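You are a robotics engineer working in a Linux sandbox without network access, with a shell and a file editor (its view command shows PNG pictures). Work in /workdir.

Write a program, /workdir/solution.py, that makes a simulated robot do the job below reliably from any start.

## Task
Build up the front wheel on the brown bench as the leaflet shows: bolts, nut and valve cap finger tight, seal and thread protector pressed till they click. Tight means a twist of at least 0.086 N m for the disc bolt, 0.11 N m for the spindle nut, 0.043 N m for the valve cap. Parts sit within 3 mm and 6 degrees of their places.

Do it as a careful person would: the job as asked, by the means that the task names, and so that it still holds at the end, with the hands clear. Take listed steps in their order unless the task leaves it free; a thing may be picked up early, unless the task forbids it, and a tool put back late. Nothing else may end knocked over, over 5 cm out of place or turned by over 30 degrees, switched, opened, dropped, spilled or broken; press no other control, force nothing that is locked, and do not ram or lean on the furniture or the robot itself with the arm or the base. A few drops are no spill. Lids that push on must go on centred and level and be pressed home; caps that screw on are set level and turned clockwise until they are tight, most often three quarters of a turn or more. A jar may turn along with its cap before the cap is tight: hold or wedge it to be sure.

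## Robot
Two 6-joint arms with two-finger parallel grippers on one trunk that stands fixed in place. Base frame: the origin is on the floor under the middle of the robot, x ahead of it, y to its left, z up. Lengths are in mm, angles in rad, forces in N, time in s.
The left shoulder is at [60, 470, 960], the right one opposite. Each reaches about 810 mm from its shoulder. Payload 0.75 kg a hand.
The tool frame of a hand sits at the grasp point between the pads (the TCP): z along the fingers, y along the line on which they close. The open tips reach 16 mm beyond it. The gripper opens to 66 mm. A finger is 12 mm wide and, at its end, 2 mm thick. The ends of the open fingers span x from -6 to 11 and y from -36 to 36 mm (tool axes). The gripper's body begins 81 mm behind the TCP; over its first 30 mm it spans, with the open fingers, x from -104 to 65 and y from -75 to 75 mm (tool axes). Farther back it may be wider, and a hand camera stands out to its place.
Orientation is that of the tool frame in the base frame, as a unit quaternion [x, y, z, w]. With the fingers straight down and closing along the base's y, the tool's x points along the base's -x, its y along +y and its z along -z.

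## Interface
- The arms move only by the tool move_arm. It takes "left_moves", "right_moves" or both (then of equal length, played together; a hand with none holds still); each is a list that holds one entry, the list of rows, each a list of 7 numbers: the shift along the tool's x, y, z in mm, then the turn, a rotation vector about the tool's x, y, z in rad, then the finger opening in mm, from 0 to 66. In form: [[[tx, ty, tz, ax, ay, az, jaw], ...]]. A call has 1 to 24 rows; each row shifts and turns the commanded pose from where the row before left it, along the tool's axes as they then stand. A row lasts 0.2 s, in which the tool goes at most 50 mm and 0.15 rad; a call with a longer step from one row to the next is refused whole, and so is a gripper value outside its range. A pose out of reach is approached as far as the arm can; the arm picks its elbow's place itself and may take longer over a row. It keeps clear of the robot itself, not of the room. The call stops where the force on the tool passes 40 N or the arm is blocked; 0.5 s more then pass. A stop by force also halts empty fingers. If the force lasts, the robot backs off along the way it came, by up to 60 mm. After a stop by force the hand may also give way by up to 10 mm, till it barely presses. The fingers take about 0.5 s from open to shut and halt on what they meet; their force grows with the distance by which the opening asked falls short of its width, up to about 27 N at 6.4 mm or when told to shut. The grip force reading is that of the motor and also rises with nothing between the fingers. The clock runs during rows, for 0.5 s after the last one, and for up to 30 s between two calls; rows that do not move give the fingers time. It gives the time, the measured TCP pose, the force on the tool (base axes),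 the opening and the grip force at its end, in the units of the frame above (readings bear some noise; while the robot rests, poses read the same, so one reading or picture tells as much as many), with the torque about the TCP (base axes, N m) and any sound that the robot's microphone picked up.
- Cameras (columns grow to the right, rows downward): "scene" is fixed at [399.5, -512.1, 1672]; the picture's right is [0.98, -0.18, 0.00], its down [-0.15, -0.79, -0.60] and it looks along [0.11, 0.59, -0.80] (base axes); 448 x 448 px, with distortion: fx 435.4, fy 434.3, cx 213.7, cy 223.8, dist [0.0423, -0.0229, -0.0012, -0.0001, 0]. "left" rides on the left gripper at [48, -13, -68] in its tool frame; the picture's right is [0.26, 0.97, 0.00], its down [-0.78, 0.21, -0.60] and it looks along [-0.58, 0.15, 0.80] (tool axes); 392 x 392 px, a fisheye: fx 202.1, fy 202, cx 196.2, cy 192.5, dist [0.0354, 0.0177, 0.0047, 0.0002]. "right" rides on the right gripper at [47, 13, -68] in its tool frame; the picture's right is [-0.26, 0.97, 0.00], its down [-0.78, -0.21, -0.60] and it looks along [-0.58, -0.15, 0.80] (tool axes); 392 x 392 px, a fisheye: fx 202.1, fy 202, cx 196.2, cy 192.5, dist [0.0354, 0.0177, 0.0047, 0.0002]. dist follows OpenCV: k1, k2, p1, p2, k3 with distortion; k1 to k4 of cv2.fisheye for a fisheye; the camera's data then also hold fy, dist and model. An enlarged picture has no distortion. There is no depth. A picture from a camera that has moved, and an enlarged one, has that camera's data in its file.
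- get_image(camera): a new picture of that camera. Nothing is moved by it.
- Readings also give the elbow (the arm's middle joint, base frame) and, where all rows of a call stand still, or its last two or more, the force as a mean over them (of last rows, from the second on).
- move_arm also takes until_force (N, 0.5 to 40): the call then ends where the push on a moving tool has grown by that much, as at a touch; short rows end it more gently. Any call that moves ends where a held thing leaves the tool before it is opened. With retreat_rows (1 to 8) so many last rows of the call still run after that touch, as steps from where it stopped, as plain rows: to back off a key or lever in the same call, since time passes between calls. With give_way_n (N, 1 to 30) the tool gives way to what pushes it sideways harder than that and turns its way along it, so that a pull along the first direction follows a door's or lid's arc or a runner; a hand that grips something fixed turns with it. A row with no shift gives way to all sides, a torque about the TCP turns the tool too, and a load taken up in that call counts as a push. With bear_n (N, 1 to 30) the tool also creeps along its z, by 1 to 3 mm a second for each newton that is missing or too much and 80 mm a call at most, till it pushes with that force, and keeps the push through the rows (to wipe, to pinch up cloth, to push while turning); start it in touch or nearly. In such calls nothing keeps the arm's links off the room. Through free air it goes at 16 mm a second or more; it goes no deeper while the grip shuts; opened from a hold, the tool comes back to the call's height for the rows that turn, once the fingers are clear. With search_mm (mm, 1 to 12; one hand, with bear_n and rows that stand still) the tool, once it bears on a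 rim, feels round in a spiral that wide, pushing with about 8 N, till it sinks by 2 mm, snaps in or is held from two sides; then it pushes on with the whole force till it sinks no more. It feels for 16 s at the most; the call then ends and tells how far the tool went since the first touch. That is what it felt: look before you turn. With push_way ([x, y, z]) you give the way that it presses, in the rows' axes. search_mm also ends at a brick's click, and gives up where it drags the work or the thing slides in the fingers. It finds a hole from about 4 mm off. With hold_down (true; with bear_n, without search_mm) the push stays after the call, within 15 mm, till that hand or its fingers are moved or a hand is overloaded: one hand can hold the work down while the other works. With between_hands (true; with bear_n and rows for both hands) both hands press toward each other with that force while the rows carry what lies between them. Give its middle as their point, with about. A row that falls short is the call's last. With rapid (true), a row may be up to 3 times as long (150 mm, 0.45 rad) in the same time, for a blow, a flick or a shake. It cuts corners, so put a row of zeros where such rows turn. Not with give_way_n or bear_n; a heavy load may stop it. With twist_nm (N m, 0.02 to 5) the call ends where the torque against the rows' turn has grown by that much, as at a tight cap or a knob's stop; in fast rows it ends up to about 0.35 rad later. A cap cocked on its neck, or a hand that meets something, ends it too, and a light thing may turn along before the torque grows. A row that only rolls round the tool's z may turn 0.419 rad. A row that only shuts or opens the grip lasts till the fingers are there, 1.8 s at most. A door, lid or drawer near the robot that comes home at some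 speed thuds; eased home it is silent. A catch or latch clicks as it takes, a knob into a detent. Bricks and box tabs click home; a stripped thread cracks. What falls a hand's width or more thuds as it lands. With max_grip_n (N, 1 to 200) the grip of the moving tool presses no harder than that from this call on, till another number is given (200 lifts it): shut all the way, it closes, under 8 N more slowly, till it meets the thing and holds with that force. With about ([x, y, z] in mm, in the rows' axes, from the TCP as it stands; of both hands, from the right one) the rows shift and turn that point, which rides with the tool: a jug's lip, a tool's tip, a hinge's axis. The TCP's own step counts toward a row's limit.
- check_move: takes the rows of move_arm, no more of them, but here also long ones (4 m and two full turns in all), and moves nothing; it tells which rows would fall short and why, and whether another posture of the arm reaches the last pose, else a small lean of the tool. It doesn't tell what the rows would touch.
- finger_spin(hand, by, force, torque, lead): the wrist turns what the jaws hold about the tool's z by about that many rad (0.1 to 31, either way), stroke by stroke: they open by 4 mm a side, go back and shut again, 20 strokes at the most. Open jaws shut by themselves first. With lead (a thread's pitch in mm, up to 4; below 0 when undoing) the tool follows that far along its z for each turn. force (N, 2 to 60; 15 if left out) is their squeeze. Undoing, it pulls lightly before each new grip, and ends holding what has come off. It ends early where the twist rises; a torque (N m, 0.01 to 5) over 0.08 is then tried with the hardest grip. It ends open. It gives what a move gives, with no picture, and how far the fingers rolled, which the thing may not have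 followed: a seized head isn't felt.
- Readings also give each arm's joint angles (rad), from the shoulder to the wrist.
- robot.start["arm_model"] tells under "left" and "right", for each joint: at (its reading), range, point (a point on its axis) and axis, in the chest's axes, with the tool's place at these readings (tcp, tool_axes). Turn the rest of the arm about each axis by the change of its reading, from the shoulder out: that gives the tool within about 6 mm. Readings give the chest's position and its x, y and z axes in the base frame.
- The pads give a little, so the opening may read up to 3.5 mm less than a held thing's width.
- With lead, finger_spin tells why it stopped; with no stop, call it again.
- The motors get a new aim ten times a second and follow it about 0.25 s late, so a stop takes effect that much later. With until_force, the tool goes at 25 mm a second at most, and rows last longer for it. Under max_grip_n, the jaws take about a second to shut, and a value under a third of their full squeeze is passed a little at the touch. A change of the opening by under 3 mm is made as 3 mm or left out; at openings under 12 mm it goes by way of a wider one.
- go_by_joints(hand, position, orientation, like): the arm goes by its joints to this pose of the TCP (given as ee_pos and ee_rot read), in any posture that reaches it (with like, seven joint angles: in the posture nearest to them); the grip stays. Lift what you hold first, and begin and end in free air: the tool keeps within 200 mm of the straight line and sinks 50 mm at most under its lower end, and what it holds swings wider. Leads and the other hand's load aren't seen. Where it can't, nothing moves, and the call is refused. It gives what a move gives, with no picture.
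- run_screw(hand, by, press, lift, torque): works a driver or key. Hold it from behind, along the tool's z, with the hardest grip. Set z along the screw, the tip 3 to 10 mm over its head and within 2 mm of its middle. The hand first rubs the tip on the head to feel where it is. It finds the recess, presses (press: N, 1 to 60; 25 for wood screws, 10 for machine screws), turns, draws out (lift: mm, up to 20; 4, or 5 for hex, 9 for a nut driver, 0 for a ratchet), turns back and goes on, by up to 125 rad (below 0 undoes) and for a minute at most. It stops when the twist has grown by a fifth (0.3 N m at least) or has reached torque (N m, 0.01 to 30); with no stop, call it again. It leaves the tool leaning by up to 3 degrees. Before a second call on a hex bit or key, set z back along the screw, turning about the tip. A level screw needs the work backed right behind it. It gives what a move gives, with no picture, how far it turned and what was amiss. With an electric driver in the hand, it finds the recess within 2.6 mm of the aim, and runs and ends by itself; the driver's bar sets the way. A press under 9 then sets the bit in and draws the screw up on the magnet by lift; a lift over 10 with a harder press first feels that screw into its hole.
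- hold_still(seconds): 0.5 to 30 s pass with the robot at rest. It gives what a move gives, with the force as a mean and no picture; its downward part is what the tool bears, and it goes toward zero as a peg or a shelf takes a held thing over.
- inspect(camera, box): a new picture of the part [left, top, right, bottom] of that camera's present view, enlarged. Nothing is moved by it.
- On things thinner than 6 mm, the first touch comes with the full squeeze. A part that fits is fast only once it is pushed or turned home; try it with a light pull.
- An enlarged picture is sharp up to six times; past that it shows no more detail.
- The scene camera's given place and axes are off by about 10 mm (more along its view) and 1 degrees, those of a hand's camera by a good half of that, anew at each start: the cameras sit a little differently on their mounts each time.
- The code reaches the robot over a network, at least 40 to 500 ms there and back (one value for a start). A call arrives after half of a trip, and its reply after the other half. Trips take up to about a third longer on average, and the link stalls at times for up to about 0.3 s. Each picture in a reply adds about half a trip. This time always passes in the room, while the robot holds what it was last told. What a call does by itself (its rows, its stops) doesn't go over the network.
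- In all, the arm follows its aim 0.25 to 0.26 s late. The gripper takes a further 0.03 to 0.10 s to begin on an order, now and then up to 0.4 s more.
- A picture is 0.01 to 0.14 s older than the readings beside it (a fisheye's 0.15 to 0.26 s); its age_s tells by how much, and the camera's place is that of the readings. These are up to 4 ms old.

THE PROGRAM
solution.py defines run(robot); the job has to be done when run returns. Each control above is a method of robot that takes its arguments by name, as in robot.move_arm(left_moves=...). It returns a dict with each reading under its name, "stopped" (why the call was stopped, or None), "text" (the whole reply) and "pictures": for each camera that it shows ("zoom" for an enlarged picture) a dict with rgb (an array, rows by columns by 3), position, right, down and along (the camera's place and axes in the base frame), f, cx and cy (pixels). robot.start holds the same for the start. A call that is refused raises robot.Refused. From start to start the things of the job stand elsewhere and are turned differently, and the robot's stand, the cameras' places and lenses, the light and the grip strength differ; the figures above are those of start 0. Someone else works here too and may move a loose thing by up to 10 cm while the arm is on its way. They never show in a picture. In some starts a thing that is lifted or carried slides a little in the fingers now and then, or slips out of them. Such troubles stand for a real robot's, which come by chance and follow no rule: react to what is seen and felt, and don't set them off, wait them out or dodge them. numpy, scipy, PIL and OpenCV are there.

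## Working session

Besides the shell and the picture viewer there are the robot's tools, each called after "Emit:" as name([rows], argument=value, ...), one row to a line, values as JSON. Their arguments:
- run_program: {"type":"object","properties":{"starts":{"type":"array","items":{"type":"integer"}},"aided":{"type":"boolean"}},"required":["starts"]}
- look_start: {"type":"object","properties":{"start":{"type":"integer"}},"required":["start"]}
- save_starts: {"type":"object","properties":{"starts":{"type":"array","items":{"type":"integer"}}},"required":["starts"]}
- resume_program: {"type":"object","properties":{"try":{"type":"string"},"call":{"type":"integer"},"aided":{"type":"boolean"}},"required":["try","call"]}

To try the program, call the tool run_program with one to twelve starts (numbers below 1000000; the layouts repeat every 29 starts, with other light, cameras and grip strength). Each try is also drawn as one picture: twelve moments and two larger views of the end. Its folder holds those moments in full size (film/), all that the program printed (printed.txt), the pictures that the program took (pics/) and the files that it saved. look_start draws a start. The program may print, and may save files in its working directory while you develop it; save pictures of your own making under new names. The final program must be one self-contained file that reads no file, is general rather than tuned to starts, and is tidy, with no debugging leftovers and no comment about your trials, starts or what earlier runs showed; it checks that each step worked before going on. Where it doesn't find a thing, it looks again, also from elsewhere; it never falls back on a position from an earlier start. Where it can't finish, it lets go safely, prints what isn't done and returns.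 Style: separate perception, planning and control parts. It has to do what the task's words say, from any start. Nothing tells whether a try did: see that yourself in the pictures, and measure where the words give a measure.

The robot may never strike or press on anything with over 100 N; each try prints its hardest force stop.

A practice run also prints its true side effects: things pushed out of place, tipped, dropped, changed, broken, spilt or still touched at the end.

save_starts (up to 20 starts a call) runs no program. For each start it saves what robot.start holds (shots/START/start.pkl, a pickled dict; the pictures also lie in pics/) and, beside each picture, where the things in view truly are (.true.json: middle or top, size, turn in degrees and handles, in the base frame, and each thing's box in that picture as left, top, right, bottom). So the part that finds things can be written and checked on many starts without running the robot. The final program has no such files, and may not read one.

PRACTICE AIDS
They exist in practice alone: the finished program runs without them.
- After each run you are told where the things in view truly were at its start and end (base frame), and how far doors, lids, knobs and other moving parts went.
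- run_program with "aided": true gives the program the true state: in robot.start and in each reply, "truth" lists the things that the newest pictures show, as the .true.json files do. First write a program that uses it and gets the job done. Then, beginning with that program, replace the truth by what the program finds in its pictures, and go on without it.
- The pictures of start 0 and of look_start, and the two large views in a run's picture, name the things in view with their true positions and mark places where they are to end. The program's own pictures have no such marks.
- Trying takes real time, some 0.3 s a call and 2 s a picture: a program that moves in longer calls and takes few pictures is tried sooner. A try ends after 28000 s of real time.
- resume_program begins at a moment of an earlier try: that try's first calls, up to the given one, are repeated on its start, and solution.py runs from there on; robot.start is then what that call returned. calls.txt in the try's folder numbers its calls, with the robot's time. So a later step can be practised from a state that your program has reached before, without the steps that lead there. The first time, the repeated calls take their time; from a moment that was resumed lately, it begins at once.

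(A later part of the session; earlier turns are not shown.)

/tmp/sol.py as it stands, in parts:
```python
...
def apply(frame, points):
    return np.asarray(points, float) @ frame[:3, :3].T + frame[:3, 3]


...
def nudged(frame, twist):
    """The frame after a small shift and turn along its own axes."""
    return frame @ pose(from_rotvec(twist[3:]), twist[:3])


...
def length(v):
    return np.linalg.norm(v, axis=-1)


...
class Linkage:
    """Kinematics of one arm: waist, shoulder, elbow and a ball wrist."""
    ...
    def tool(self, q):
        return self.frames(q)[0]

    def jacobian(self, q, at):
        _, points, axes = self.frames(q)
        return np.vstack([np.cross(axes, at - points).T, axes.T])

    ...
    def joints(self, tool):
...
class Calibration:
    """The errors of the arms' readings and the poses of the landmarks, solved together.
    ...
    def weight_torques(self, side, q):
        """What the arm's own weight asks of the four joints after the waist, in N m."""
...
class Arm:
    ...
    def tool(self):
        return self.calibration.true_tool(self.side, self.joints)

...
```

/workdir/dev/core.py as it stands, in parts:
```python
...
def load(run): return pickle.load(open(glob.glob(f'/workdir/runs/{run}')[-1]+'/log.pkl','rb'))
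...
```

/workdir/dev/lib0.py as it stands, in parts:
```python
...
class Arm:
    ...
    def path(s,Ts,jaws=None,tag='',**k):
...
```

```bash
cd /workdir; sed -n '518,629p' src/f_plan.py; cat dev/mv.py; cd dev; grep -v "^ *#[0-9]* *cal" ../runs/063_start58/said.txt | cut -c1-170 | tail -45
```

```text
def ring_grip(window, side, lean, roll):
    """One finger in the disc's middle and one in a window; the roll keeps the disc from sagging.

    Fingers that lean far are set a little ahead and higher, to clear the spoke behind them.
    """
    place, yaw = 41.2 * level(window) - DISC_THICKNESS / 2 * UP, window + side * np.pi / 2
    tool = hand_pose(place, yaw, lean, DISC_PAD)
    return shifted(turned(tool, from_rotvec(-roll * level(window + np.pi / 2)), place),
                   max(0, lean - 35 * DEG) * (17 * level(yaw) + 8 * UP))


def rest_points(disc):
    """Points on the bars of the rest, given the pose of the disc on it."""
    bars = [*product(range(-70, 71, 4), (-54, -48, -42, 42, 48, 54)),
            *product((-6, 0, 6), range(-40, 41, 4))]
    return apply(disc, [(x, y, z) for (x, y), z in product(bars, (-4, -10))])


def disc_marks(hub, disc, goal):
    """The poses in which the disc's way bends: it goes up, level, low across the wheel and down."""
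    start, end = (np.array([*at[:2], np.interp(length((at - hub)[:2]), [150, 400], [960, 925])])
                  for at in (disc[:3, 3], goal[:3, 3]))
    return [disc, pose(disc[:3, :3], start), upright(disc, start), pose(goal[:3, :3], end), goal]


def disc_route(hub, grip, start, goal, step):
    """The tool's poses that carry the disc, a step apart where they lead across."""
    marks = [disc @ grip for disc in disc_marks(hub, start @ inverse(grip), goal @ inverse(grip))]
    route = []
    for a, b in zip(marks, marks[1:]):
        span = max(length((b - a)[:3, 3] * [1, 1, 1.7]), 200 * length(twist_between(a, b)[3:]))
        route += poses_between(a, b, int(span / step) + 1)
    return route


def disc_takes(planner, disc, rest, tried):
    """Gives the cost, window, side and lean of each grip that the arm can take on the disc."""
    hub = planner.room.hub
    snags = np.vstack([rest, post_points(hub, 6, SPIGOT, SPINDLE_TOP),
                       *(apply(pose(at=hub), ring(r, 0).edges[:, :3]) for r in (20, 30, 40, 50))])
    for window, side, lean in product(np.arange(22.5, 360, 45) * DEG, (1, -1),
                                      np.arange(10, 46, 5) * DEG):
        take = disc @ ring_grip(window, side, lean, DISC_ROLL)
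        gap = planner.clearance(take, 33, ("bench", "disc", "hub", "spokes"))
        if planner.reaches(take, 0.7) and gap > -6:
            yield (sum(max(0, 1 - finger_gap(take, opening, snags)) for opening in (0, 8, 16, 27))
                   + 2 * max(0, BENCH - 2 - apply(take, hand_points(33))[:, 2].min())
                   + 2 * sum(length(take[:3, 3] - place) < 15 for place in tried)
                   + max(0, 8 - gap) + np.interp(lean / DEG, [10, 35, 45], [0, 2, 8])
                   + planner.strain(take), window, side, lean)


@lru_cache(maxsize=None)
def disc_release(side, lean, roll):
    """The tool's pose, from the hub, for letting the disc go, and how far off centre that is."""
    spindle = post_points((0, 0), 6, SPIGOT - FLANGE, SPINDLE_TOP - FLANGE)
    tool = ring_grip(0, side, lean, roll)
    tool = shifted(tool, (SPIGOT + 1.5 - FLANGE - apply(tool, hand_points(25))[:, 2].min()) * UP)
    for off, angle in product(range(0, 19, 2), np.arange(16) * np.pi / 8):
        if finger_gap(shifted(tool, off * level(angle)), 31, spindle) > 2.5:
            return shifted(tool, off * level(angle)), off
    return tool, np.inf


def plan_disc(planner, disc, rest, tried):
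    """The tool's pose in the disc's frame for taking it, and its pose for letting go on the hub.

    There the hand may lean more and roll less, which tilts the disc.
    """
    hub, best = planner.room.hub, (np.inf, None)
    tilts = list(product(np.array([0, 5, 10, 15]) * DEG, np.array([3, 7, 11, 15]) * DEG))
    for risk, window, side, lean in sorted(disc_takes(planner, disc, rest, tried)):
        grip = ring_grip(window, side, lean, DISC_ROLL)
        for quarter, (more, less) in product(np.arange(4) * np.pi / 2, tilts):
            give, off = disc_release(side, lean + more, DISC_ROLL - less)
            give = pose(rot_z(quarter + window), hub) @ give
            over = shifted(give, 55 * UP)
            cost = risk + off / 6 + 10 * more + 7 * less + planner.strain(over)
            if cost < best[0] and planner.reaches(over, 0.8):
                route = disc_route(hub, grip, disc @ grip, over, 70)
                elbow = min(planner.linkage.joints(tool)[2] for tool in route)
                cost += np.interp(elbow, [0.6, 0.9, 1.15], [10, 2, 0])
                if cost < best[0] and all(planner.reaches(tool, 0.6) for tool in route):
                    best = cost, (grip, give)
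                    plan_disc.note = (round(window / DEG), side, round(lean / DEG), round(more / DEG), round(less / DEG), off, float(round(risk, 1)), float(round(elbow, 2)))  # say(
    return best[1]


def disc_lift(room, disc):
    """The way in which the disc is to be lifted: straight up, or away from what is beside it."""
    def merit(way):
        shifts = np.array([way / 2, *(way + z * UP for z in (0, 25, 50, 75))])
        gaps = room.gap(rim + shifts[:, None], ("bench", "hub", "spokes"))
        return gaps.min(1).clip(max=[5, 15, 15, 15, 15]).sum() - length(way) / 100

    rim = apply(disc, ring(110, 0, count=32).edges[:, :3])
    asides = [0] + [r * level(a) for r, a in product((25, 50), np.arange(8) * np.pi / 4)
                    if length((disc[:3, 3] - room.hub)[:2]) > 200]
    return max((40 * UP + aside for aside in asides), key=merit)


def spoke_grip(planner):
    """The tool's pose, in the frame of the disc on the hub, that holds one of its near spokes."""
    seat, depth, grips = pose(at=planner.room.hub + DISC_THICKNESS * UP), 11, []
    for spoke, lean in product(np.array([135, 180]) * DEG, np.arange(10, 36, 5) * DEG):
        radius = 68.5 - (depth * np.tan(lean + 20 * DEG) - 10 * np.cos(lean)) / 2
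        grip = hand_pose(radius * level(spoke) - depth * UP, spoke + np.pi, lean)
        if planner.reaches(shifted(seat @ grip, 30 * UP)):
            grips.append((planner.strain(seat @ grip) + abs(lean - 20 * DEG), grip))
    return min(grips, key=lambda option: option[0])[1]


# mv.py RUN a b [thing]: the moves between two calls, toe from the hub
from rig import *
run=sys.argv[1] if sys.argv[1]!='last' else os.path.basename(sorted(glob.glob('/workdir/runs/*'))[-1]);a,b=map(int,sys.argv[2:4])
hub=state('*_start'+run.split('start')[1]).room.hub*[1,1,0];np.set_printoptions(precision=1);last=None
for e in load(run):
    if a<=e['n']<=b and e['kind']=='move' and 'tool' in e and e['name']!='hold_still' and not('approach' in e['where'] or 'settle' in e['where'] and e['name']=='move_arm' and not os.environ.get('ALL')):
        h=e['h'];print(e['n'],e['where'][-16:],apply(e['tool'],TOE)-hub,'g',apply(e['goal'],TOE)-hub,'y%d l%d'%(yaw_of(e['tool'])/DEG,lean_of(e['tool'])/DEG),e['r'][h+'_gripper_width'],np.round(e['r'][h+'_wrist_force']),(e['r']['stopped'] or '')[:50],e['r'].get('heard') or '')
    elif a<=e['n']<=b and e['kind']=='pic' and sys.argv[4:] and e.get('truth'):
        t=[(list(np.round(np.array(t[0])-hub)),t[1],t[2]) for t in tr(sys.argv[4],e['truth']) if t[0][2]>780 or sys.argv[5:]]
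        if t!=last: print(e['n'],str(t).replace('np.float64',''))
        last=t
[85 129s] fallen? [606.98 604.22 760.01] 0.10 0.90 0.95
[87 134s] cp 1
[90 138s] wheel [ 0.19 -0.23  0.  ] 0.02 0.91
[90 138s] plan (158, -1, 35, 15, 3, 6, 2.9, 0.93)
[105 160s] >> carry_out/fit/bring/shift/move stopped in row 6 (left hand): the force on the tool passed its limit at 40 N (th 
[108 164s] down 24.60 [ 1.47 -0.41  1.32]
[111 172s] TROUBLE something holds the brake disc down @bring<fit
[131 204s] fallen? [606.96 602.05 759.84] 0.22 0.89 0.92
[132 204s] plan (158, -1, 35, 15, 3, 6, 4.9, 0.93)
[147 233s] DROP 330 24.60 None
[147 233s] TROUBLE the brake disc isn't in the fingers @check_grip<carry<dropping<set_down
[167 264s] fallen? [617.43 567.53 757.32] 7.24 0.92 1.00
[168 264s] plan (68, -1, 35, 15, 3, 6, 6.4, 0.93)
[193 296s] unsettled [ 4.01  1.81 13.83]
[194 298s] TROUBLE the brake disc isn't in the fingers @check_grip<take<bring<fit
[215 334s] fallen? [640.79 574.24 757.55] 7.28 0.92 1.00
[216 334s] plan (68, -1, 35, 15, 3, 6, 3.9, 0.93)
[241 366s] unsettled [ 4.39  0.09 13.8 ]
[242 367s] TROUBLE the brake disc isn't in the fingers @check_grip<take<bring<fit
[262 403s] fallen? [663.59 579.13 757.94] 7.44 0.91 1.00
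[263 403s] plan (68, -1, 35, 15, 3, 6, 3.2, 0.93)
[291 442s] >> carry_out/fit/bring/set_down/dropping stopped in row 6 (left hand): the force on the tool passed its limit at 40 N (th 
[293 445s] >> carry_out/fit/bring/set_down/dropping stopped in row 8 (left hand): the force on the tool passed its limit at 40 N (th 
[296 449s] DROP 120 22.50 stopped in row 6 (left hand): 
[296 449s] TROUBLE the brake disc isn't in the fingers @check_grip<carry<dropping<set_down
[316 481s] fallen? [667.81 563.52 758.7 ] 8.12 0.94 1.00
[317 481s] plan (68, -1, 35, 15, 3, 6, 5.4, 0.93)
[344 515s] unsettled [2.53 2.23 7.68]
[345 516s] TROUBLE the brake disc isn't in the fingers @check_grip<take<bring<fit
[365 552s] fallen? [670.56 577.39 759.62] 0.27 0.88 1.00
[366 552s] plan (158, -1, 35, 15, 3, 6, 4.8, 0.93)
[391 584s] unsettled [-0.32  2.85  3.17]
[394 590s] >> ry_out/fit/bring/set_down/dropping/carry stopped in row 3 (left hand): the force on the tool passed its limit at 40 N (th 
[395 590s] TROUBLE the brake disc isn't in the fingers @check_grip<carry<dropping<set_down
[395 590s] end; cpu 42
```

```bash
cd /workdir/dev; python3 mv.py 063_start58 100 150 "brake disc" x; echo; grep -v "^ *#[0-9]* *cal" ../runs/063_start68/said.txt | cut -c1-150 | tail -32
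```

```text
101 ring/take/settle [-137.6  443.2  745.4] g [-138.6  443.1  745.7] y62 l35 33.0 [-14.  -0.   4.]  
103 ring/take/settle [-138.6  443.4  745.9] g [-138.6  443.1  745.7] y62 l35 33.0 [-13.  -0.   5.]  
104 /bring/take/grip [-138.4  443.6  745.7] g [-138.6  443.1  745.7] y62 l35 24.9 [-12.   0.   5.]  
105 bring/shift/move [-147.1  442.8  751. ] g [-138.6  443.1  785.7] y61 l33 24.6 [-10.   1.   0.] stopped in row 6 (left hand): the force on the too 
106 /shift/move/rest [-147.   442.8  751. ] g [-147.1  442.8  751. ] y61 l33 24.6 [ 4.  0. -9.]  
107 ring/let_go/move [-139.2  443.2  749.9] g [-138.6  443.1  745.7] y61 l34 24.6 [-16.  -0.   1.]  
108 ring/let_go/move [-137.1  442.7  747. ] g [-138.6  443.1  745.7] y61 l34 24.6 [ 1.  1. -1.]  
109 ring/let_go/grip [-136.9  442.6  746.9] g [-138.6  443.1  745.7] y62 l35 31.5 [-10.   1.   3.]  
110 ring/let_go/move [-138.4  427.9  766.6] g [-137.6  426.3  764.2] y62 l34 31.5 [ 8.  0. -7.]  
111 let_go/rise/move [-138.2  426.8  921. ] g [-137.6  426.3  921.6] y62 l34 31.5 [ 3. -0. -7.]  
112 hdraw/relax/move [-138.3  426.2  923.4] g [-138.2  426.8  921. ] y62 l34 31.5 [21. -1. -2.]  
113 ds/withdraw/grip [-138.7  427.3  923.6] g [-138.2  426.8  921. ] y62 l34 40.5 [ 8. -1. -4.]  
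114 thdraw/rise/move [-138.   427.8  931.4] g [-138.2  426.8  931.4] y62 l35 40.5 [ 4.  1. -6.]  
115 ds/withdraw/grip [-138.1  426.9  932.8] g [-138.2  426.8  931.4] y61 l34 65.4 [ 4.  0. -7.]  
116 hdraw/relax/move [-348.9 -656.2  999.5] g [-350.4 -654.3  999.5] y0 l10 66.0 [8. 0. 4.]  
117 ds/withdraw/grip [-348.9 -656.2  999.5] g [-350.4 -654.3  999.5] y0 l10 66.0 [6. 1. 4.]  
118 ds/withdraw/grip [-348.9 -656.2  999.4] g [-350.4 -654.3  999.5] y0 l10 66.0 [7. 1. 4.]  
119 ee_on_hub/travel [-63.   28.  945.9] g [-60.8  27.1 943.3] y-24 l40 65.4 [18. -8. -2.]  
121 [([(-96.0), (416.0), (758.0)], -98.0, 0)]
122 ee_on_hub/travel [-30.5  62.8 944.7] g [-29.2  59.8 943.3] y-63 l39 65.4 [-22.   3.  -3.]  
125 ee_on_hub/travel [-83.7 -24.3 921. ] g [-81.3 -23.3 923.4] y15 l54 65.4 [-6.  6.  2.]  
128 /use/park/travel [-350.2 -654.1  999.8] g [-349.9 -652.9 1000. ] y0 l10 66.0 [-8. -1. -5.]  
129 seek_disc/travel [-281.1  425.2  951.7] g [-282.   425.   951.7] y20 l24 65.4 [11.  3.  0.]  
133 ring/take/travel [-136.   412.8  779.7] g [-137.2  412.8  779.3] y59 l34 32.4 [-10.  -0.   4.]  
138 ring/take/settle [-136.9  426.4  764. ] g [-137.1  426.3  763.1] y59 l35 32.4 [-12.  -0.   6.]  
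141 ring/take/settle [-137.3  441.7  745.9] g [-137.4  442.4  745.3] y59 l35 32.4 [-12.  -0.   5.]  
142 /bring/take/grip [-136.9  442.4  746.3] g [-137.4  442.4  745.3] y59 l35 24.6 [-12.  -1.   7.]  
143 bring/shift/move [-140.   442.4  782.5] g [-137.4  442.4  785.3] y59 l34 24.6 [ 18.   2. -17.]  
144 et_down/dropping [-107.6  364.4  913.3] g [-106.9  365.6  917.6] y43 l37 24.6 [ 23.  -3. -11.]  
145 et_down/dropping [-93.8 339.7 930.3] g [-96.6 340.  919.7] y39 l39 35.7 [18. -3. -1.]  
147 wn/dropping/grip [-93.5 339.3 930.1] g [-96.6 340.  919.7] y38 l39 0.0 [19. -4. -2.]  
148 hdraw/relax/move [-93.4 339.2 929.9] g [-93.5 339.3 930.1] y38 l39 0.0 [16. -2. -3.]  
149 ds/withdraw/grip [-93.5 339.1 929.9] g [-93.5 339.3 930.1] y38 l39 9.9 [17. -3. -3.]  
150 thdraw/rise/move [-93.3 339.8 934.4] g [-93.5 339.3 934.2] y38 l39 9.9 [ 3. -0. -7.]  

[107 146s] TROUBLE something holds the brake disc down @bring<fit
[127 170s] fallen? [626.76 636.16 760.3 ] 0.15 0.90 1.00
[128 170s] plan (158, -1, 35, 15, 3, 6, 4.8, 0.93)
[139 186s] >> carry_out/fit/bring/shift/move stopped in row 6 (left hand): the force on the tool passed its limit at 40 N (th 
[142 190s] down 24.50 [ 2.96 -0.54  1.84]
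[145 198s] TROUBLE something holds the brake disc down @bring<fit
[165 222s] fallen? [626.99 633.4  760.11] 0.12 0.91 1.00
[166 222s] plan (158, -1, 35, 15, 3, 6, 6.8, 0.93)
[175 236s] >> carry_out/fit/bring/shift/move stopped in row 6 (left hand): the force on the tool passed its limit at 40 N (th 
[178 240s] down 24.50 [ 1.73 -1.04  1.92]
[181 248s] TROUBLE something holds the brake disc down @bring<fit
[201 274s] fallen? [626.07 631.02 760.36] 0.13 0.89 1.00
[202 274s] plan (158, -1, 35, 15, 3, 6, 8.9, 0.93)
[226 307s] DROP 230 24.50 None
[226 307s] TROUBLE the brake disc isn't in the fingers @check_grip<carry<dropping<set_down
[245 329s] fallen? [658.17 408.94 858.28] 0.16 0.88 1.00
[246 329s] plan (248, 1, 30, 15, 3, 6, 4.7, 0.84)
[271 354s] unsettled [-1.19 -3.64  0.86]
[273 358s] >> carry_out/fit/bring/shift/move stopped in row 9 (left hand): the force on the tool passed its limit at 40 N (th 
[276 361s] down 20.10 [0.7  1.05 2.02]
[279 366s] TROUBLE something holds the brake disc down @bring<fit
[299 387s] fallen? [656.89 407.51 858.15] 0.21 0.88 1.00
[300 387s] plan (248, 1, 30, 15, 3, 6, 5.6, 0.84)
[328 416s] >> carry_out/fit/bring/set_down/dropping stopped in row 4 (left hand): the force on the tool passed its limit at 40 N (th 
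[332 422s] DROP 60 20.10 stopped in row 4 (left hand): 
[332 422s] TROUBLE the brake disc isn't in the fingers @check_grip<carry<dropping<set_down
[351 443s] fallen? [680.39 337.22 855.11] 2.79 0.86 0.98
[352 443s] plan (248, 1, 35, 15, 3, 6, 2.3, 0.97)
[365 460s] >> carry_out/fit/bring/shift/move stopped in row 8 (left hand): the force on the tool passed its limit at 40 N (th 
[368 463s] down 23.20 [0.54 1.67 1.68]
[371 468s] TROUBLE something holds the brake disc down @bring<fit
[371 468s] end; cpu 42
```

```bash
cd /workdir/dev; python3 - <<'EOF'
from rig import *
np.set_printoptions(precision=2,suppress=True,linewidth=170)
import glob
first=True
for run in sorted(glob.glob('/workdir/runs/06[123]_start*')):
    run=os.path.basename(run)
    try: L=load(run)
    except Exception as e: continue
    for i,e in enumerate(L):
        if e['kind']=='move' and 'bring/shift/move' in e['where'] and e['name']=='move_arm' and not e['where'].endswith('rest'):
            p=[x for x in L[:i] if x['kind']=='move'][-1]
            r=e['r']
            if r['stopped'] and first: print(r['text'][:900]); print(e.keys()); first=False
            print(run,e['n'],'q',np.array(p['r']['left_joint angles'])[[0,1,3,4,5,6]],'rise',np.round(apply(e['tool'],TOE)-apply(p['tool'],TOE)),'F',np.round(p['r']['left_wrist_force']),np.round(r['left_wrist_force']),(r['stopped'] or '')[:17])
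EOF
```

```text
062_start30 583 q [-0.26  0.64  1.77 -0.41  1.1   1.49] rise [-19. -17.  39.] F [-6. -2.  7.] [ 14.   5. -15.] 
062_start31 508 q [-0.28  0.98  1.07 -0.45  1.38  1.14] rise [ -2. -25.  39.] F [-14.  -3.   5.] [ 24.   7. -15.] 
062_start32 639 q [ 0.06  0.8   1.65 -0.74  1.32  1.97] rise [ -3. -27.  38.] F [-12.   4.  29.] [ 11.  -1. -16.] 
062_start37 741 q [-0.46  0.56  1.95 -0.49  0.93  1.15] rise [-20. -18.  39.] F [-5. -2.  4.] [ 10.   6. -16.] 
062_start39 573 q [-0.11  0.91  1.41 -1.19  0.84  1.42] rise [ -3. -25.  37.] F [-2.  1. -0.] [ 18.   2. -18.] 
062_start39 649 q [-0.1   0.91  1.41 -1.18  0.86  1.44] rise [ -8. -40.  16.] F [-10.   1.  22.] [ 18.   1. -19.] 
062_start40 627 q [-0.41  0.95  1.14  0.11  1.53 -1.92] rise [-20. -19.  35.] F [-12.  -4.   6.] [ 19.   9. -15.] 
062_start40 682 q [-0.09  0.73  1.66 -1.04  0.66  0.78] rise [-9. 14. 36.] F [-4. -5.  6.] [ 15.   2. -17.] 
062_start44 614 q [-0.12  0.83  1.46 -0.85  1.05  1.37] rise [-3. -1. 36.] F [-8. -1.  6.] [ 12.   2. -17.] 
062_start45 771 q [-0.06  0.78  1.61 -0.87  1.05  1.61] rise [-2. -0. 37.] F [-9. -1.  8.] [ 13.   1. -17.] 
062_start46 674 q [-0.16  0.76  1.73 -1.28  0.95  1.69] rise [ -2. -26.  36.] F [-16.   1.  28.] [ 13.   3. -18.] 
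062_start50 547 q [-0.43  0.85  1.33 -0.37  1.31  1.13] rise [-2. -0. 37.] F [-15.  -7.   5.] [  3.   2. -16.] 
062_start54 527 q [-0.41  0.57  1.91 -0.5   0.94  1.24] rise [ 1. -0. 38.] F [-11.  -5.   7.] [  3.   1. -17.] Traceback (most recent call last):
  File "<stdin>", line 13, in <module>
KeyError: 'text'
```

```bash
cd /workdir/dev; python3 - <<'EOF'
from rig import *
np.set_printoptions(precision=2,suppress=True,linewidth=170)
import glob
first=True
for run in sorted(glob.glob('/workdir/runs/06[23]_start*'))[10:]:
    run=os.path.basename(run)
    try: L=load(run)
    except Exception as e: continue
    for i,e in enumerate(L):
        if e['kind']=='move' and 'bring/shift/move' in e['where'] and e['name']=='move_arm' and not e['where'].endswith('rest'):
            p=[x for x in L[:i] if x['kind']=='move'][-1]
            r=e['r']
            if r['stopped'] and first: print(r['stopped']); print(e.keys()); first=False
            print(run[4:],e['n'],'q',np.array(p['r']['left_joint angles'])[[0,1,3,4,5]],'rise',np.round(apply(e['tool'],TOE)-apply(p['tool'],TOE)),'F',np.round(p['r']['left_wrist_force']),np.round(r['left_wrist_force']),(r['stopped'] or '')[:17])
EOF
```

```text
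start54 527 q [-0.41  0.57  1.91 -0.5   0.94] rise [ 1. -0. 38.] F [-11.  -5.   7.] [  3.   1. -17.] 
stopped in row 8 (left hand): the held thing left the tool; the commanded pose is now the measured one
dict_keys(['kind', 'n', 't', 'where', 'name', 'args', 'r', 'h', 'tool', 'goal', 'q', 'aim', 'lag', 'push'])
start55 566 q [-0.43  0.56  1.93 -0.5   0.98] rise [-10. -10.  36.] F [-12.  -4.   5.] [2. 0. 1.] stopped in row 8 
start55 603 q [-0.56  0.62  1.81 -0.19  1.19] rise [ 0. -0. 40.] F [-11.  -7.   5.] [  0.   1. -15.] 
start58 105 q [-0.04  0.94  1.26 -0.79  1.12] rise [-9. -1.  5.] F [-12.   0.   5.] [-10.   1.   0.] stopped in row 6 
start58 143 q [-0.04  0.92  1.29 -0.82  1.09] rise [-3. -0. 36.] F [-12.  -1.   7.] [ 18.   2. -17.] 
start58 290 q [-0.31  0.97  1.19  0.83  0.47] rise [12. -1. 23.] F [-8.  1. 14.] [-20.  -8.  -0.] 
start58 393 q [-0.08  0.92  1.29 -0.96  0.64] rise [14. 16. 26.] F [-14.   2.  19.] [ 12.   2. -23.] 
start59 107 q [-0.47  0.73  1.6   0.02  1.32] rise [-19. -17.  39.] F [-15.  -6.   9.] [ 12.   6. -16.] 
start59 152 q [-0.07  0.62  1.85 -0.6   1.03] rise [21. 13. 32.] F [-3. -0.  5.] [  0.   0. -16.] 
start60 107 q [-0.2   0.93  1.25 -0.7   1.24] rise [-18. -18.  37.] F [-12.  -3.   6.] [ 19.   3. -17.] 
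start60 161 q [-0.35  0.76  1.5   0.46  0.7 ] rise [ 8. 31. 50.] F [ 4.  0. -0.] [  2.   0. -14.] 
start60 201 q [ 0.32  0.64  1.39 -0.64  1.18] rise [ 0. -1. 38.] F [-17.   6.   3.] [  3.  -0. -16.] 
start61 103 q [-0.    0.77  1.64 -0.6   1.28] rise [-18. -18.  39.] F [-5.  0.  6.] [ 15.   0. -17.] 
start61 147 q [-0.17  0.91  1.28  0.21  1.61] rise [16. 16. 31.] F [-13.  -1.  21.] [ -1.  -1. -13.] 
start61 183 q [0.14 0.74 1.27 0.77 1.16] rise [-2.  0. 37.] F [-16.   3.   3.] [  4.  -0. -16.] 
start62 102 q [-0.29  0.61  2.   -1.31  0.75] rise [-2. -1. 37.] F [-12.  -4.   8.] [  8.   3. -18.] 
start62 136 q [-0.2   0.84  1.47 -0.91  1.11] rise [-2. -1. 37.] F [-11.  -2.   6.] [ 16.   3. -16.] 
start62 174 q [-0.12  0.48  1.73  0.82  0.7 ] rise [-1. -1. 37.] F [-14.  -1.   2.] [  3.  -1. -17.] 
start66 106 q [-0.42  0.54  2.01 -0.61  0.88] rise [-19. -18.  39.] F [-9. -4.  8.] [ 10.   5. -17.] 
start66 146 q [-0.35  0.32  2.18  0.39  0.56] rise [-0. -0. 41.] F [-8. -2.  3.] [  2.   0. -17.] 
start68 101 q [-0.13  0.94  1.25 -0.89  0.93] rise [-8. -8.  1.] F [-16.  -1.   6.] [-5. -2.  1.] stopped in row 6 
start68 139 q [-0.13  0.92  1.3  -0.92  0.89] rise [-14.  -7.   1.] F [-13.  -1.   7.] [-6. -2.  0.] stopped in row 6 
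start68 175 q [-0.13  0.91  1.32 -0.94  0.86] rise [-14.  -8.   1.] F [-10.  -1.   5.] [-10.  -2.   2.] stopped in row 6 
start68 221 q [-0.13  0.9   1.34 -0.95  0.83] rise [-20. -19.  35.] F [-13.  -2.   7.] [ 18.   2. -17.] 
start68 273 q [0.07 0.67 1.39 0.56 0.51] rise [-7. -1.  8.] F [-10.  -1.   9.] [ 1. -1. -0.] stopped in row 9 
start68 327 q [0.08 0.66 1.4  0.53 0.5 ] rise [-3. 18. 11.] F [-16.  -2.   8.] [ 19.  -1. -23.] 
start68 365 q [0.17 0.76 1.25 0.61 0.56] rise [-8.  1.  1.] F [-7.  1.  4.] [ 2. -0. -0.] stopped in row 8 
start71 107 q [ 0.11  0.67  1.86 -0.97  0.98] rise [-2. -0. 39.] F [-1. -0.  6.] [ 10.   0. -17.] 
start71 149 q [-0.24  0.82  1.52  0.06  1.51] rise [-4. -1. 38.] F [-13.  -3.   8.] [  7.   2. -17.] 
start71 188 q [0.25 0.63 1.54 0.96 1.01] rise [-2. -0. 38.] F [-4.  3.  5.] [  5.  -2. -16.] 
start74 101 q [-0.06  0.78  1.61 -0.88  1.06] rise [-2. -1. 37.] F [-1. -2.  7.] [ 14.   1. -18.] 
start74 140 q [-0.02  0.41  2.   -0.08  0.47] rise [-1. -1. 38.] F [-12.   0.   3.] [  2.  -1. -18.] 
start74 176 q [ 0.45  0.61  1.52 -0.92  0.73] rise [-2. -1. 36.] F [-6.  3.  3.] [  4.  -1. -17.] 
start75 103 q [-0.19  0.77  1.62 -1.01  0.98] rise [-20. -17.  38.] F [-11.  -2.   6.] [ 14.   4. -17.] 
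start75 143 q [-0.09  0.67  1.47 -0.21  0.69] rise [-1. -1. 36.] F [-16.  -0.   3.] [  5.   1. -16.] 
start75 237 q [-0.02  0.92  1.42 -1.45  0.67] rise [14.  4. 21.] F [-14.  -0.  19.] [  2.   0. -16.] 
start75 277 q [-0.25  0.79  1.4   1.22  0.57] rise [-2.  0. -0.] F [-13.  -4.   4.] [ 1.  2. -1.] stopped in row 5 
start75 314 q [-0.17  0.83  1.21 -0.06  0.86] rise [-9. -2.  0.] F [-16.  -2.   3.] [5. 1. 0.] stopped in row 8 
start75 350 q [-0.42  1.07  1.1   1.41  1.03] rise [-3. -1. -0.] F [-4. -0.  4.] [-1. -1.  0.] stopped in row 5 
start75 389 q [-0.18  0.82  1.24 -0.04  0.83] rise [-11.  -3.   1.] F [-3.  1.  3.] [ 0. -0.  0.] stopped in row 8 
start79 100 q [-0.42  0.85  1.32 -0.38  1.32] rise [-1. -0. 37.] F [-18.  -8.   6.] [  3.   1. -17.] 
start79 134 q [0.01 0.41 1.75 0.21 0.65] rise [-3.  1. 38.] F [-13.   0.   2.] [  2.  -1. -17.] 
```

```bash
cd /workdir/dev; python3 - <<'EOF'
from rig import *
np.set_printoptions(precision=2,suppress=True,linewidth=170)
import glob
for run,ns in (('063_start58',[105,291,293,394]),('063_start68',[101,139,273,328,365]),('063_start75',[277,314])):
    L=load(run)
    for i,e in enumerate(L):
        if e['n'] in ns and e['kind']=='move':
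            print(run,e['n'],e['r']['stopped'][27:], e['r'].get('heard'))
            if e['n'] in(105,101): print(np.array(e['args']['left_moves'][0]))
EOF
```

```text
063_start58 105 ): the force on the tool passed its limit at 40 N (the readings are from after the stop); the commanded pose is now the measured one None
[[-21.94   5.83 -22.01   0.02  -0.03  -0.03   0.  ]
 [ -1.17   3.48  -2.57  -0.01   0.     0.     0.  ]
 [ -1.37   2.77  -2.76  -0.     0.     0.     0.  ]
 [ -2.37   2.13  -3.45  -0.     0.     0.     0.  ]
 [ -2.73   1.88  -3.72   0.    -0.     0.     0.  ]
 [ -2.71   1.86  -3.73   0.    -0.     0.     0.  ]
 [ -2.71   1.85  -3.75   0.    -0.     0.     0.  ]
 [ -2.7    1.84  -3.75   0.    -0.     0.     0.  ]]
063_start58 291 ): the force on the tool passed its limit at 40 N (the readings are from after the stop); the commanded pose is now the measured one None
063_start58 293 ): the force on the tool passed its limit at 40 N (the readings are from after the stop); the commanded pose is now the measured one None
063_start58 394 ): the force on the tool passed its limit at 40 N (the readings are from after the stop); the commanded pose is now the measured one None
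063_start68 101 ): the force on the tool passed its limit at 40 N (the readings are from after the stop); the commanded pose is now the measured one None
[[-20.72   7.85 -22.8    0.01  -0.03  -0.03   0.  ]
 [  2.58   0.99  -3.36  -0.     0.01   0.01   0.  ]
 [ -0.81   0.09  -4.62   0.     0.     0.     0.  ]
 [ -0.82   0.09  -4.61   0.     0.     0.     0.  ]
 [ -0.82   0.09  -4.61   0.     0.     0.     0.  ]
 [ -0.82   0.09  -4.61   0.     0.     0.     0.  ]
 [ -0.82   0.09  -4.61   0.     0.     0.     0.  ]
 [ -0.82   0.09  -4.61   0.     0.     0.     0.  ]
 [ -0.82   0.09  -4.61   0.     0.     0.     0.  ]
 [ -0.83   0.09  -4.61   0.     0.     0.     0.  ]]
063_start68 139 ): the force on the tool passed its limit at 40 N (the readings are from after the stop); the commanded pose is now the measured one None
063_start68 273 ): the force on the tool passed its limit at 40 N (the readings are from after the stop); the commanded pose is now the measured one None
063_start68 328 ): the force on the tool passed its limit at 40 N (the readings are from after the stop); the commanded pose is now the measured one None
063_start68 365 ): the force on the tool passed its limit at 40 N (the readings are from after the stop); the commanded pose is now the measured one None
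063_start75 277 ): the force on the tool passed its limit at 40 N (the readings are from after the stop); the commanded pose is now the measured one None
063_start75 314 ): the force on the tool passed its limit at 40 N (the readings are from after the stop); the commanded pose is now the measured one None
Run 059_start11 (new j_steps/k_main, dev/main.py uses dev/upto + dev/maxtrouble): disc cp@764; braced strokes turn bolt 60deg each, but wheel got dragged 80mm (see log 893-1051)
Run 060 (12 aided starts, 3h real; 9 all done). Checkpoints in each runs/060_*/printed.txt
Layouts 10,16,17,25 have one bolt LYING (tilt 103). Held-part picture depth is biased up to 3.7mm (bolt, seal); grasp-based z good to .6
```

```bash
cd /workdir; sed -n '/^class Linkage/,$p' src/a_geometry.py; sed -n '/def weight_torques/,/^    def true_tool/p' src/d_calib.py; sed -n '/^def state/,/^def /p' dev/rig.py | head -20
```

```text
class Linkage:
    """Kinematics of one arm: waist, shoulder, elbow and a ball wrist."""
    UPPER = np.array([59.55, 0.0, 300.0])
    FOREARM = 300.0
    HAND = 199.8
    CRANK = np.arctan2(UPPER[0], UPPER[2])

    def __init__(self, shoulder):
        self.shoulder = np.array(shoulder, float)

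    def frames(self, q):
        """The tool's pose, and a point on each joint's axis with that axis."""
        waist = rot_z(q[0])
        upper = waist @ rot_y(q[1])
        fore = upper @ rot_y(q[2] - np.pi / 2)
        rolled = fore @ rot_x(q[3])
        bent = rolled @ rot_y(q[4])
        elbow = self.shoulder + upper @ self.UPPER
        wrist = elbow + fore[:, 0] * self.FOREARM
        tool = pose(bent @ rot_x(q[5]) @ rot_y(np.pi / 2), wrist + bent[:, 0] * self.HAND)
        points = np.array([self.shoulder, self.shoulder, elbow, wrist, wrist, wrist])
        axes = np.array([UP, upper[:, 1], fore[:, 1], fore[:, 0], rolled[:, 1], bent[:, 0]])
        return tool, points, axes

    def tool(self, q):
        return self.frames(q)[0]

    def jacobian(self, q, at):
        _, points, axes = self.frames(q)
        return np.vstack([np.cross(axes, at - points).T, axes.T])

    def wrist(self, tool):
        """The wrist's place as seen from the shoulder."""
        return tool[:3, 3] - tool[:3, 2] * self.HAND - self.shoulder

    def joints(self, tool):
        a, b, w = length(self.UPPER), self.FOREARM, self.wrist(tool)
        bend = np.arccos(np.clip((w @ w - a * a - b * b) / (2 * a * b), -1, 1))
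        waist = heading(w)
        lift = (np.arctan2(length(w[:2]), w[2]) - self.CRANK
                - np.arctan2(b * np.sin(bend), a + b * np.cos(bend)))
        fore = rot_z(waist) @ rot_y(lift + bend + self.CRANK - np.pi / 2)
        m = fore.T @ tool[:3, :3] @ rot_y(-np.pi / 2)
        return np.array([waist, lift, bend + self.CRANK, np.arctan2(m[1, 0], -m[2, 0]),
                         np.arccos(np.clip(m[0, 0], -1, 1)), np.arctan2(m[0, 1], m[0, 2])])


    def weight_torques(self, side, q):
        """What the arm's own weight asks of the four joints after the waist, in N m."""
        tool, points, axes = self.linkages[side].frames(q)
        centres = np.array([0.3 * points[1] + 0.7 * points[2], 0.4 * points[2] + 0.6 * points[3],
                            points[3] + 85 * tool[:3, 2] - 8 * tool[:3, 0]])
        borne = np.array([[8, 7.5, 10], [0, 7.5, 10], [0, 0, 10], [0, 0, 10]]) / 1000
        moments = borne @ centres - borne.sum(1)[:, None] * points[1:5]
        return axes[1:5, 1] * moments[:, 0] - axes[1:5, 0] * moments[:, 1]

    def offsets(self, side, q):
        errors = self.errors[side]
        return errors[:6] + np.r_[0, errors[12:16] * self.weight_torques(side, q), 0]

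    def length_axes(self, side, q):
        """The ways in which the four errors of length shift the tool."""
        _, points, axes = self.linkages[side].frames(q)
        return np.vstack([unit(np.diff(points[1:4], axis=0)), axes[1], UP])

    def foot(self, side):
        tilt = from_rotvec([*self.errors[side][20:], 0])
        return turned(np.eye(4), tilt, self.linkages[side].shoulder)

    def true_tool(self, side, q):
def state(run,n='*'): return U(open(sorted(glob.glob(f'/workdir/runs/{run}/state_{n}.pkl'),key=os.path.getmtime)[-1],'rb')).load()
def restore(run,n): Proxy.me.n=n;return state(run,n)
```

```bash
cd /workdir/dev; cat > fric.py <<'EOF'
from rig import *
import glob,re
np.set_printoptions(precision=1,suppress=True,linewidth=190)
lk=Linkage(SHOULDERS['left']);cal=Calibration({'left':lk,'right':Linkage(SHOULDERS['right'])})
def ftorque(q):
    t=cal.weight_torques('left',q);return (Arm.PLAY+np.r_[0,Arm.DRAG*np.abs(t),0])/Arm.GIVE
def J(q):
    j=lk.jacobian(q,lk.tool(q)[:3,3]).copy();j[:3]/=1000;return j
def reading(q,way,w=6): return -np.linalg.solve(J(q).T,ftorque(q)*way)[:3]-w*UP
if __name__=='__main__':
  for run in sorted(glob.glob('/workdir/runs/'+sys.argv[1]+'_start*')):
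    run=os.path.basename(run);L=[e for e in load(run) if e['kind']=='move' and e.get('h')=='left' and 'aim' in e]
    for i,e in enumerate(L):
        if sys.argv[2] in e['where'] and e['name']=='move_arm' and e['where'].split('/')[-1] in('move','carry','dropping') and L[i-1]['r']['left_gripper_width']>18 and L[i-1]['r']['left_gripper_width']<28 and len(e['args']['left_moves'][0])>3:
            T=L[i-1]['aim'];q0=L[i-1]['q'];qa=lk.joints(T);F=[];dq=[];q=q0.copy()
            for k,row in enumerate(e['args']['left_moves'][0]):
                T=nudged(T,row[:6]);qb=lk.joints(T);d=qb-qa;qa=qb
                if k: q=q+d;F.append(length(reading(q,np.clip(d/0.002,-1,1))));dq.append(d*1000)
            s=e['r']['stopped'];m=re.search(r'row (\d+)',s or '')
            print(run[9:],e['n'],'STOP%s'%m.group(1) if s and 'force' in s else '     ',np.round(F).astype(int),np.round(dq[min(len(dq)-1,int(m.group(1))-3) if m else len(dq)//2]).astype(int))
EOF
python3 fric.py '06[23]' bring/shift
```

```text
Traceback (most recent call last):
  File "/workdir/dev/fric.py", line 15, in <module>
    T=L[i-1]['aim'];q0=L[i-1]['q'];qa=lk.joints(T);F=[];dq=[];q=q0.copy()
                                      ~~~~~~~~~^^^
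  File "/workdir/src/a_geometry.py", line 155, in joints
    a, b, w = length(self.UPPER), self.FOREARM, self.wrist(tool)
                                                ~~~~~~~~~~^^^^^^
  File "/workdir/src/a_geometry.py", line 152, in wrist
    return tool[:3, 3] - tool[:3, 2] * self.HAND - self.shoulder
           ~~~~^^^^^^^
IndexError: too many indices for array: array is 1-dimensional, but 2 were indexed
```

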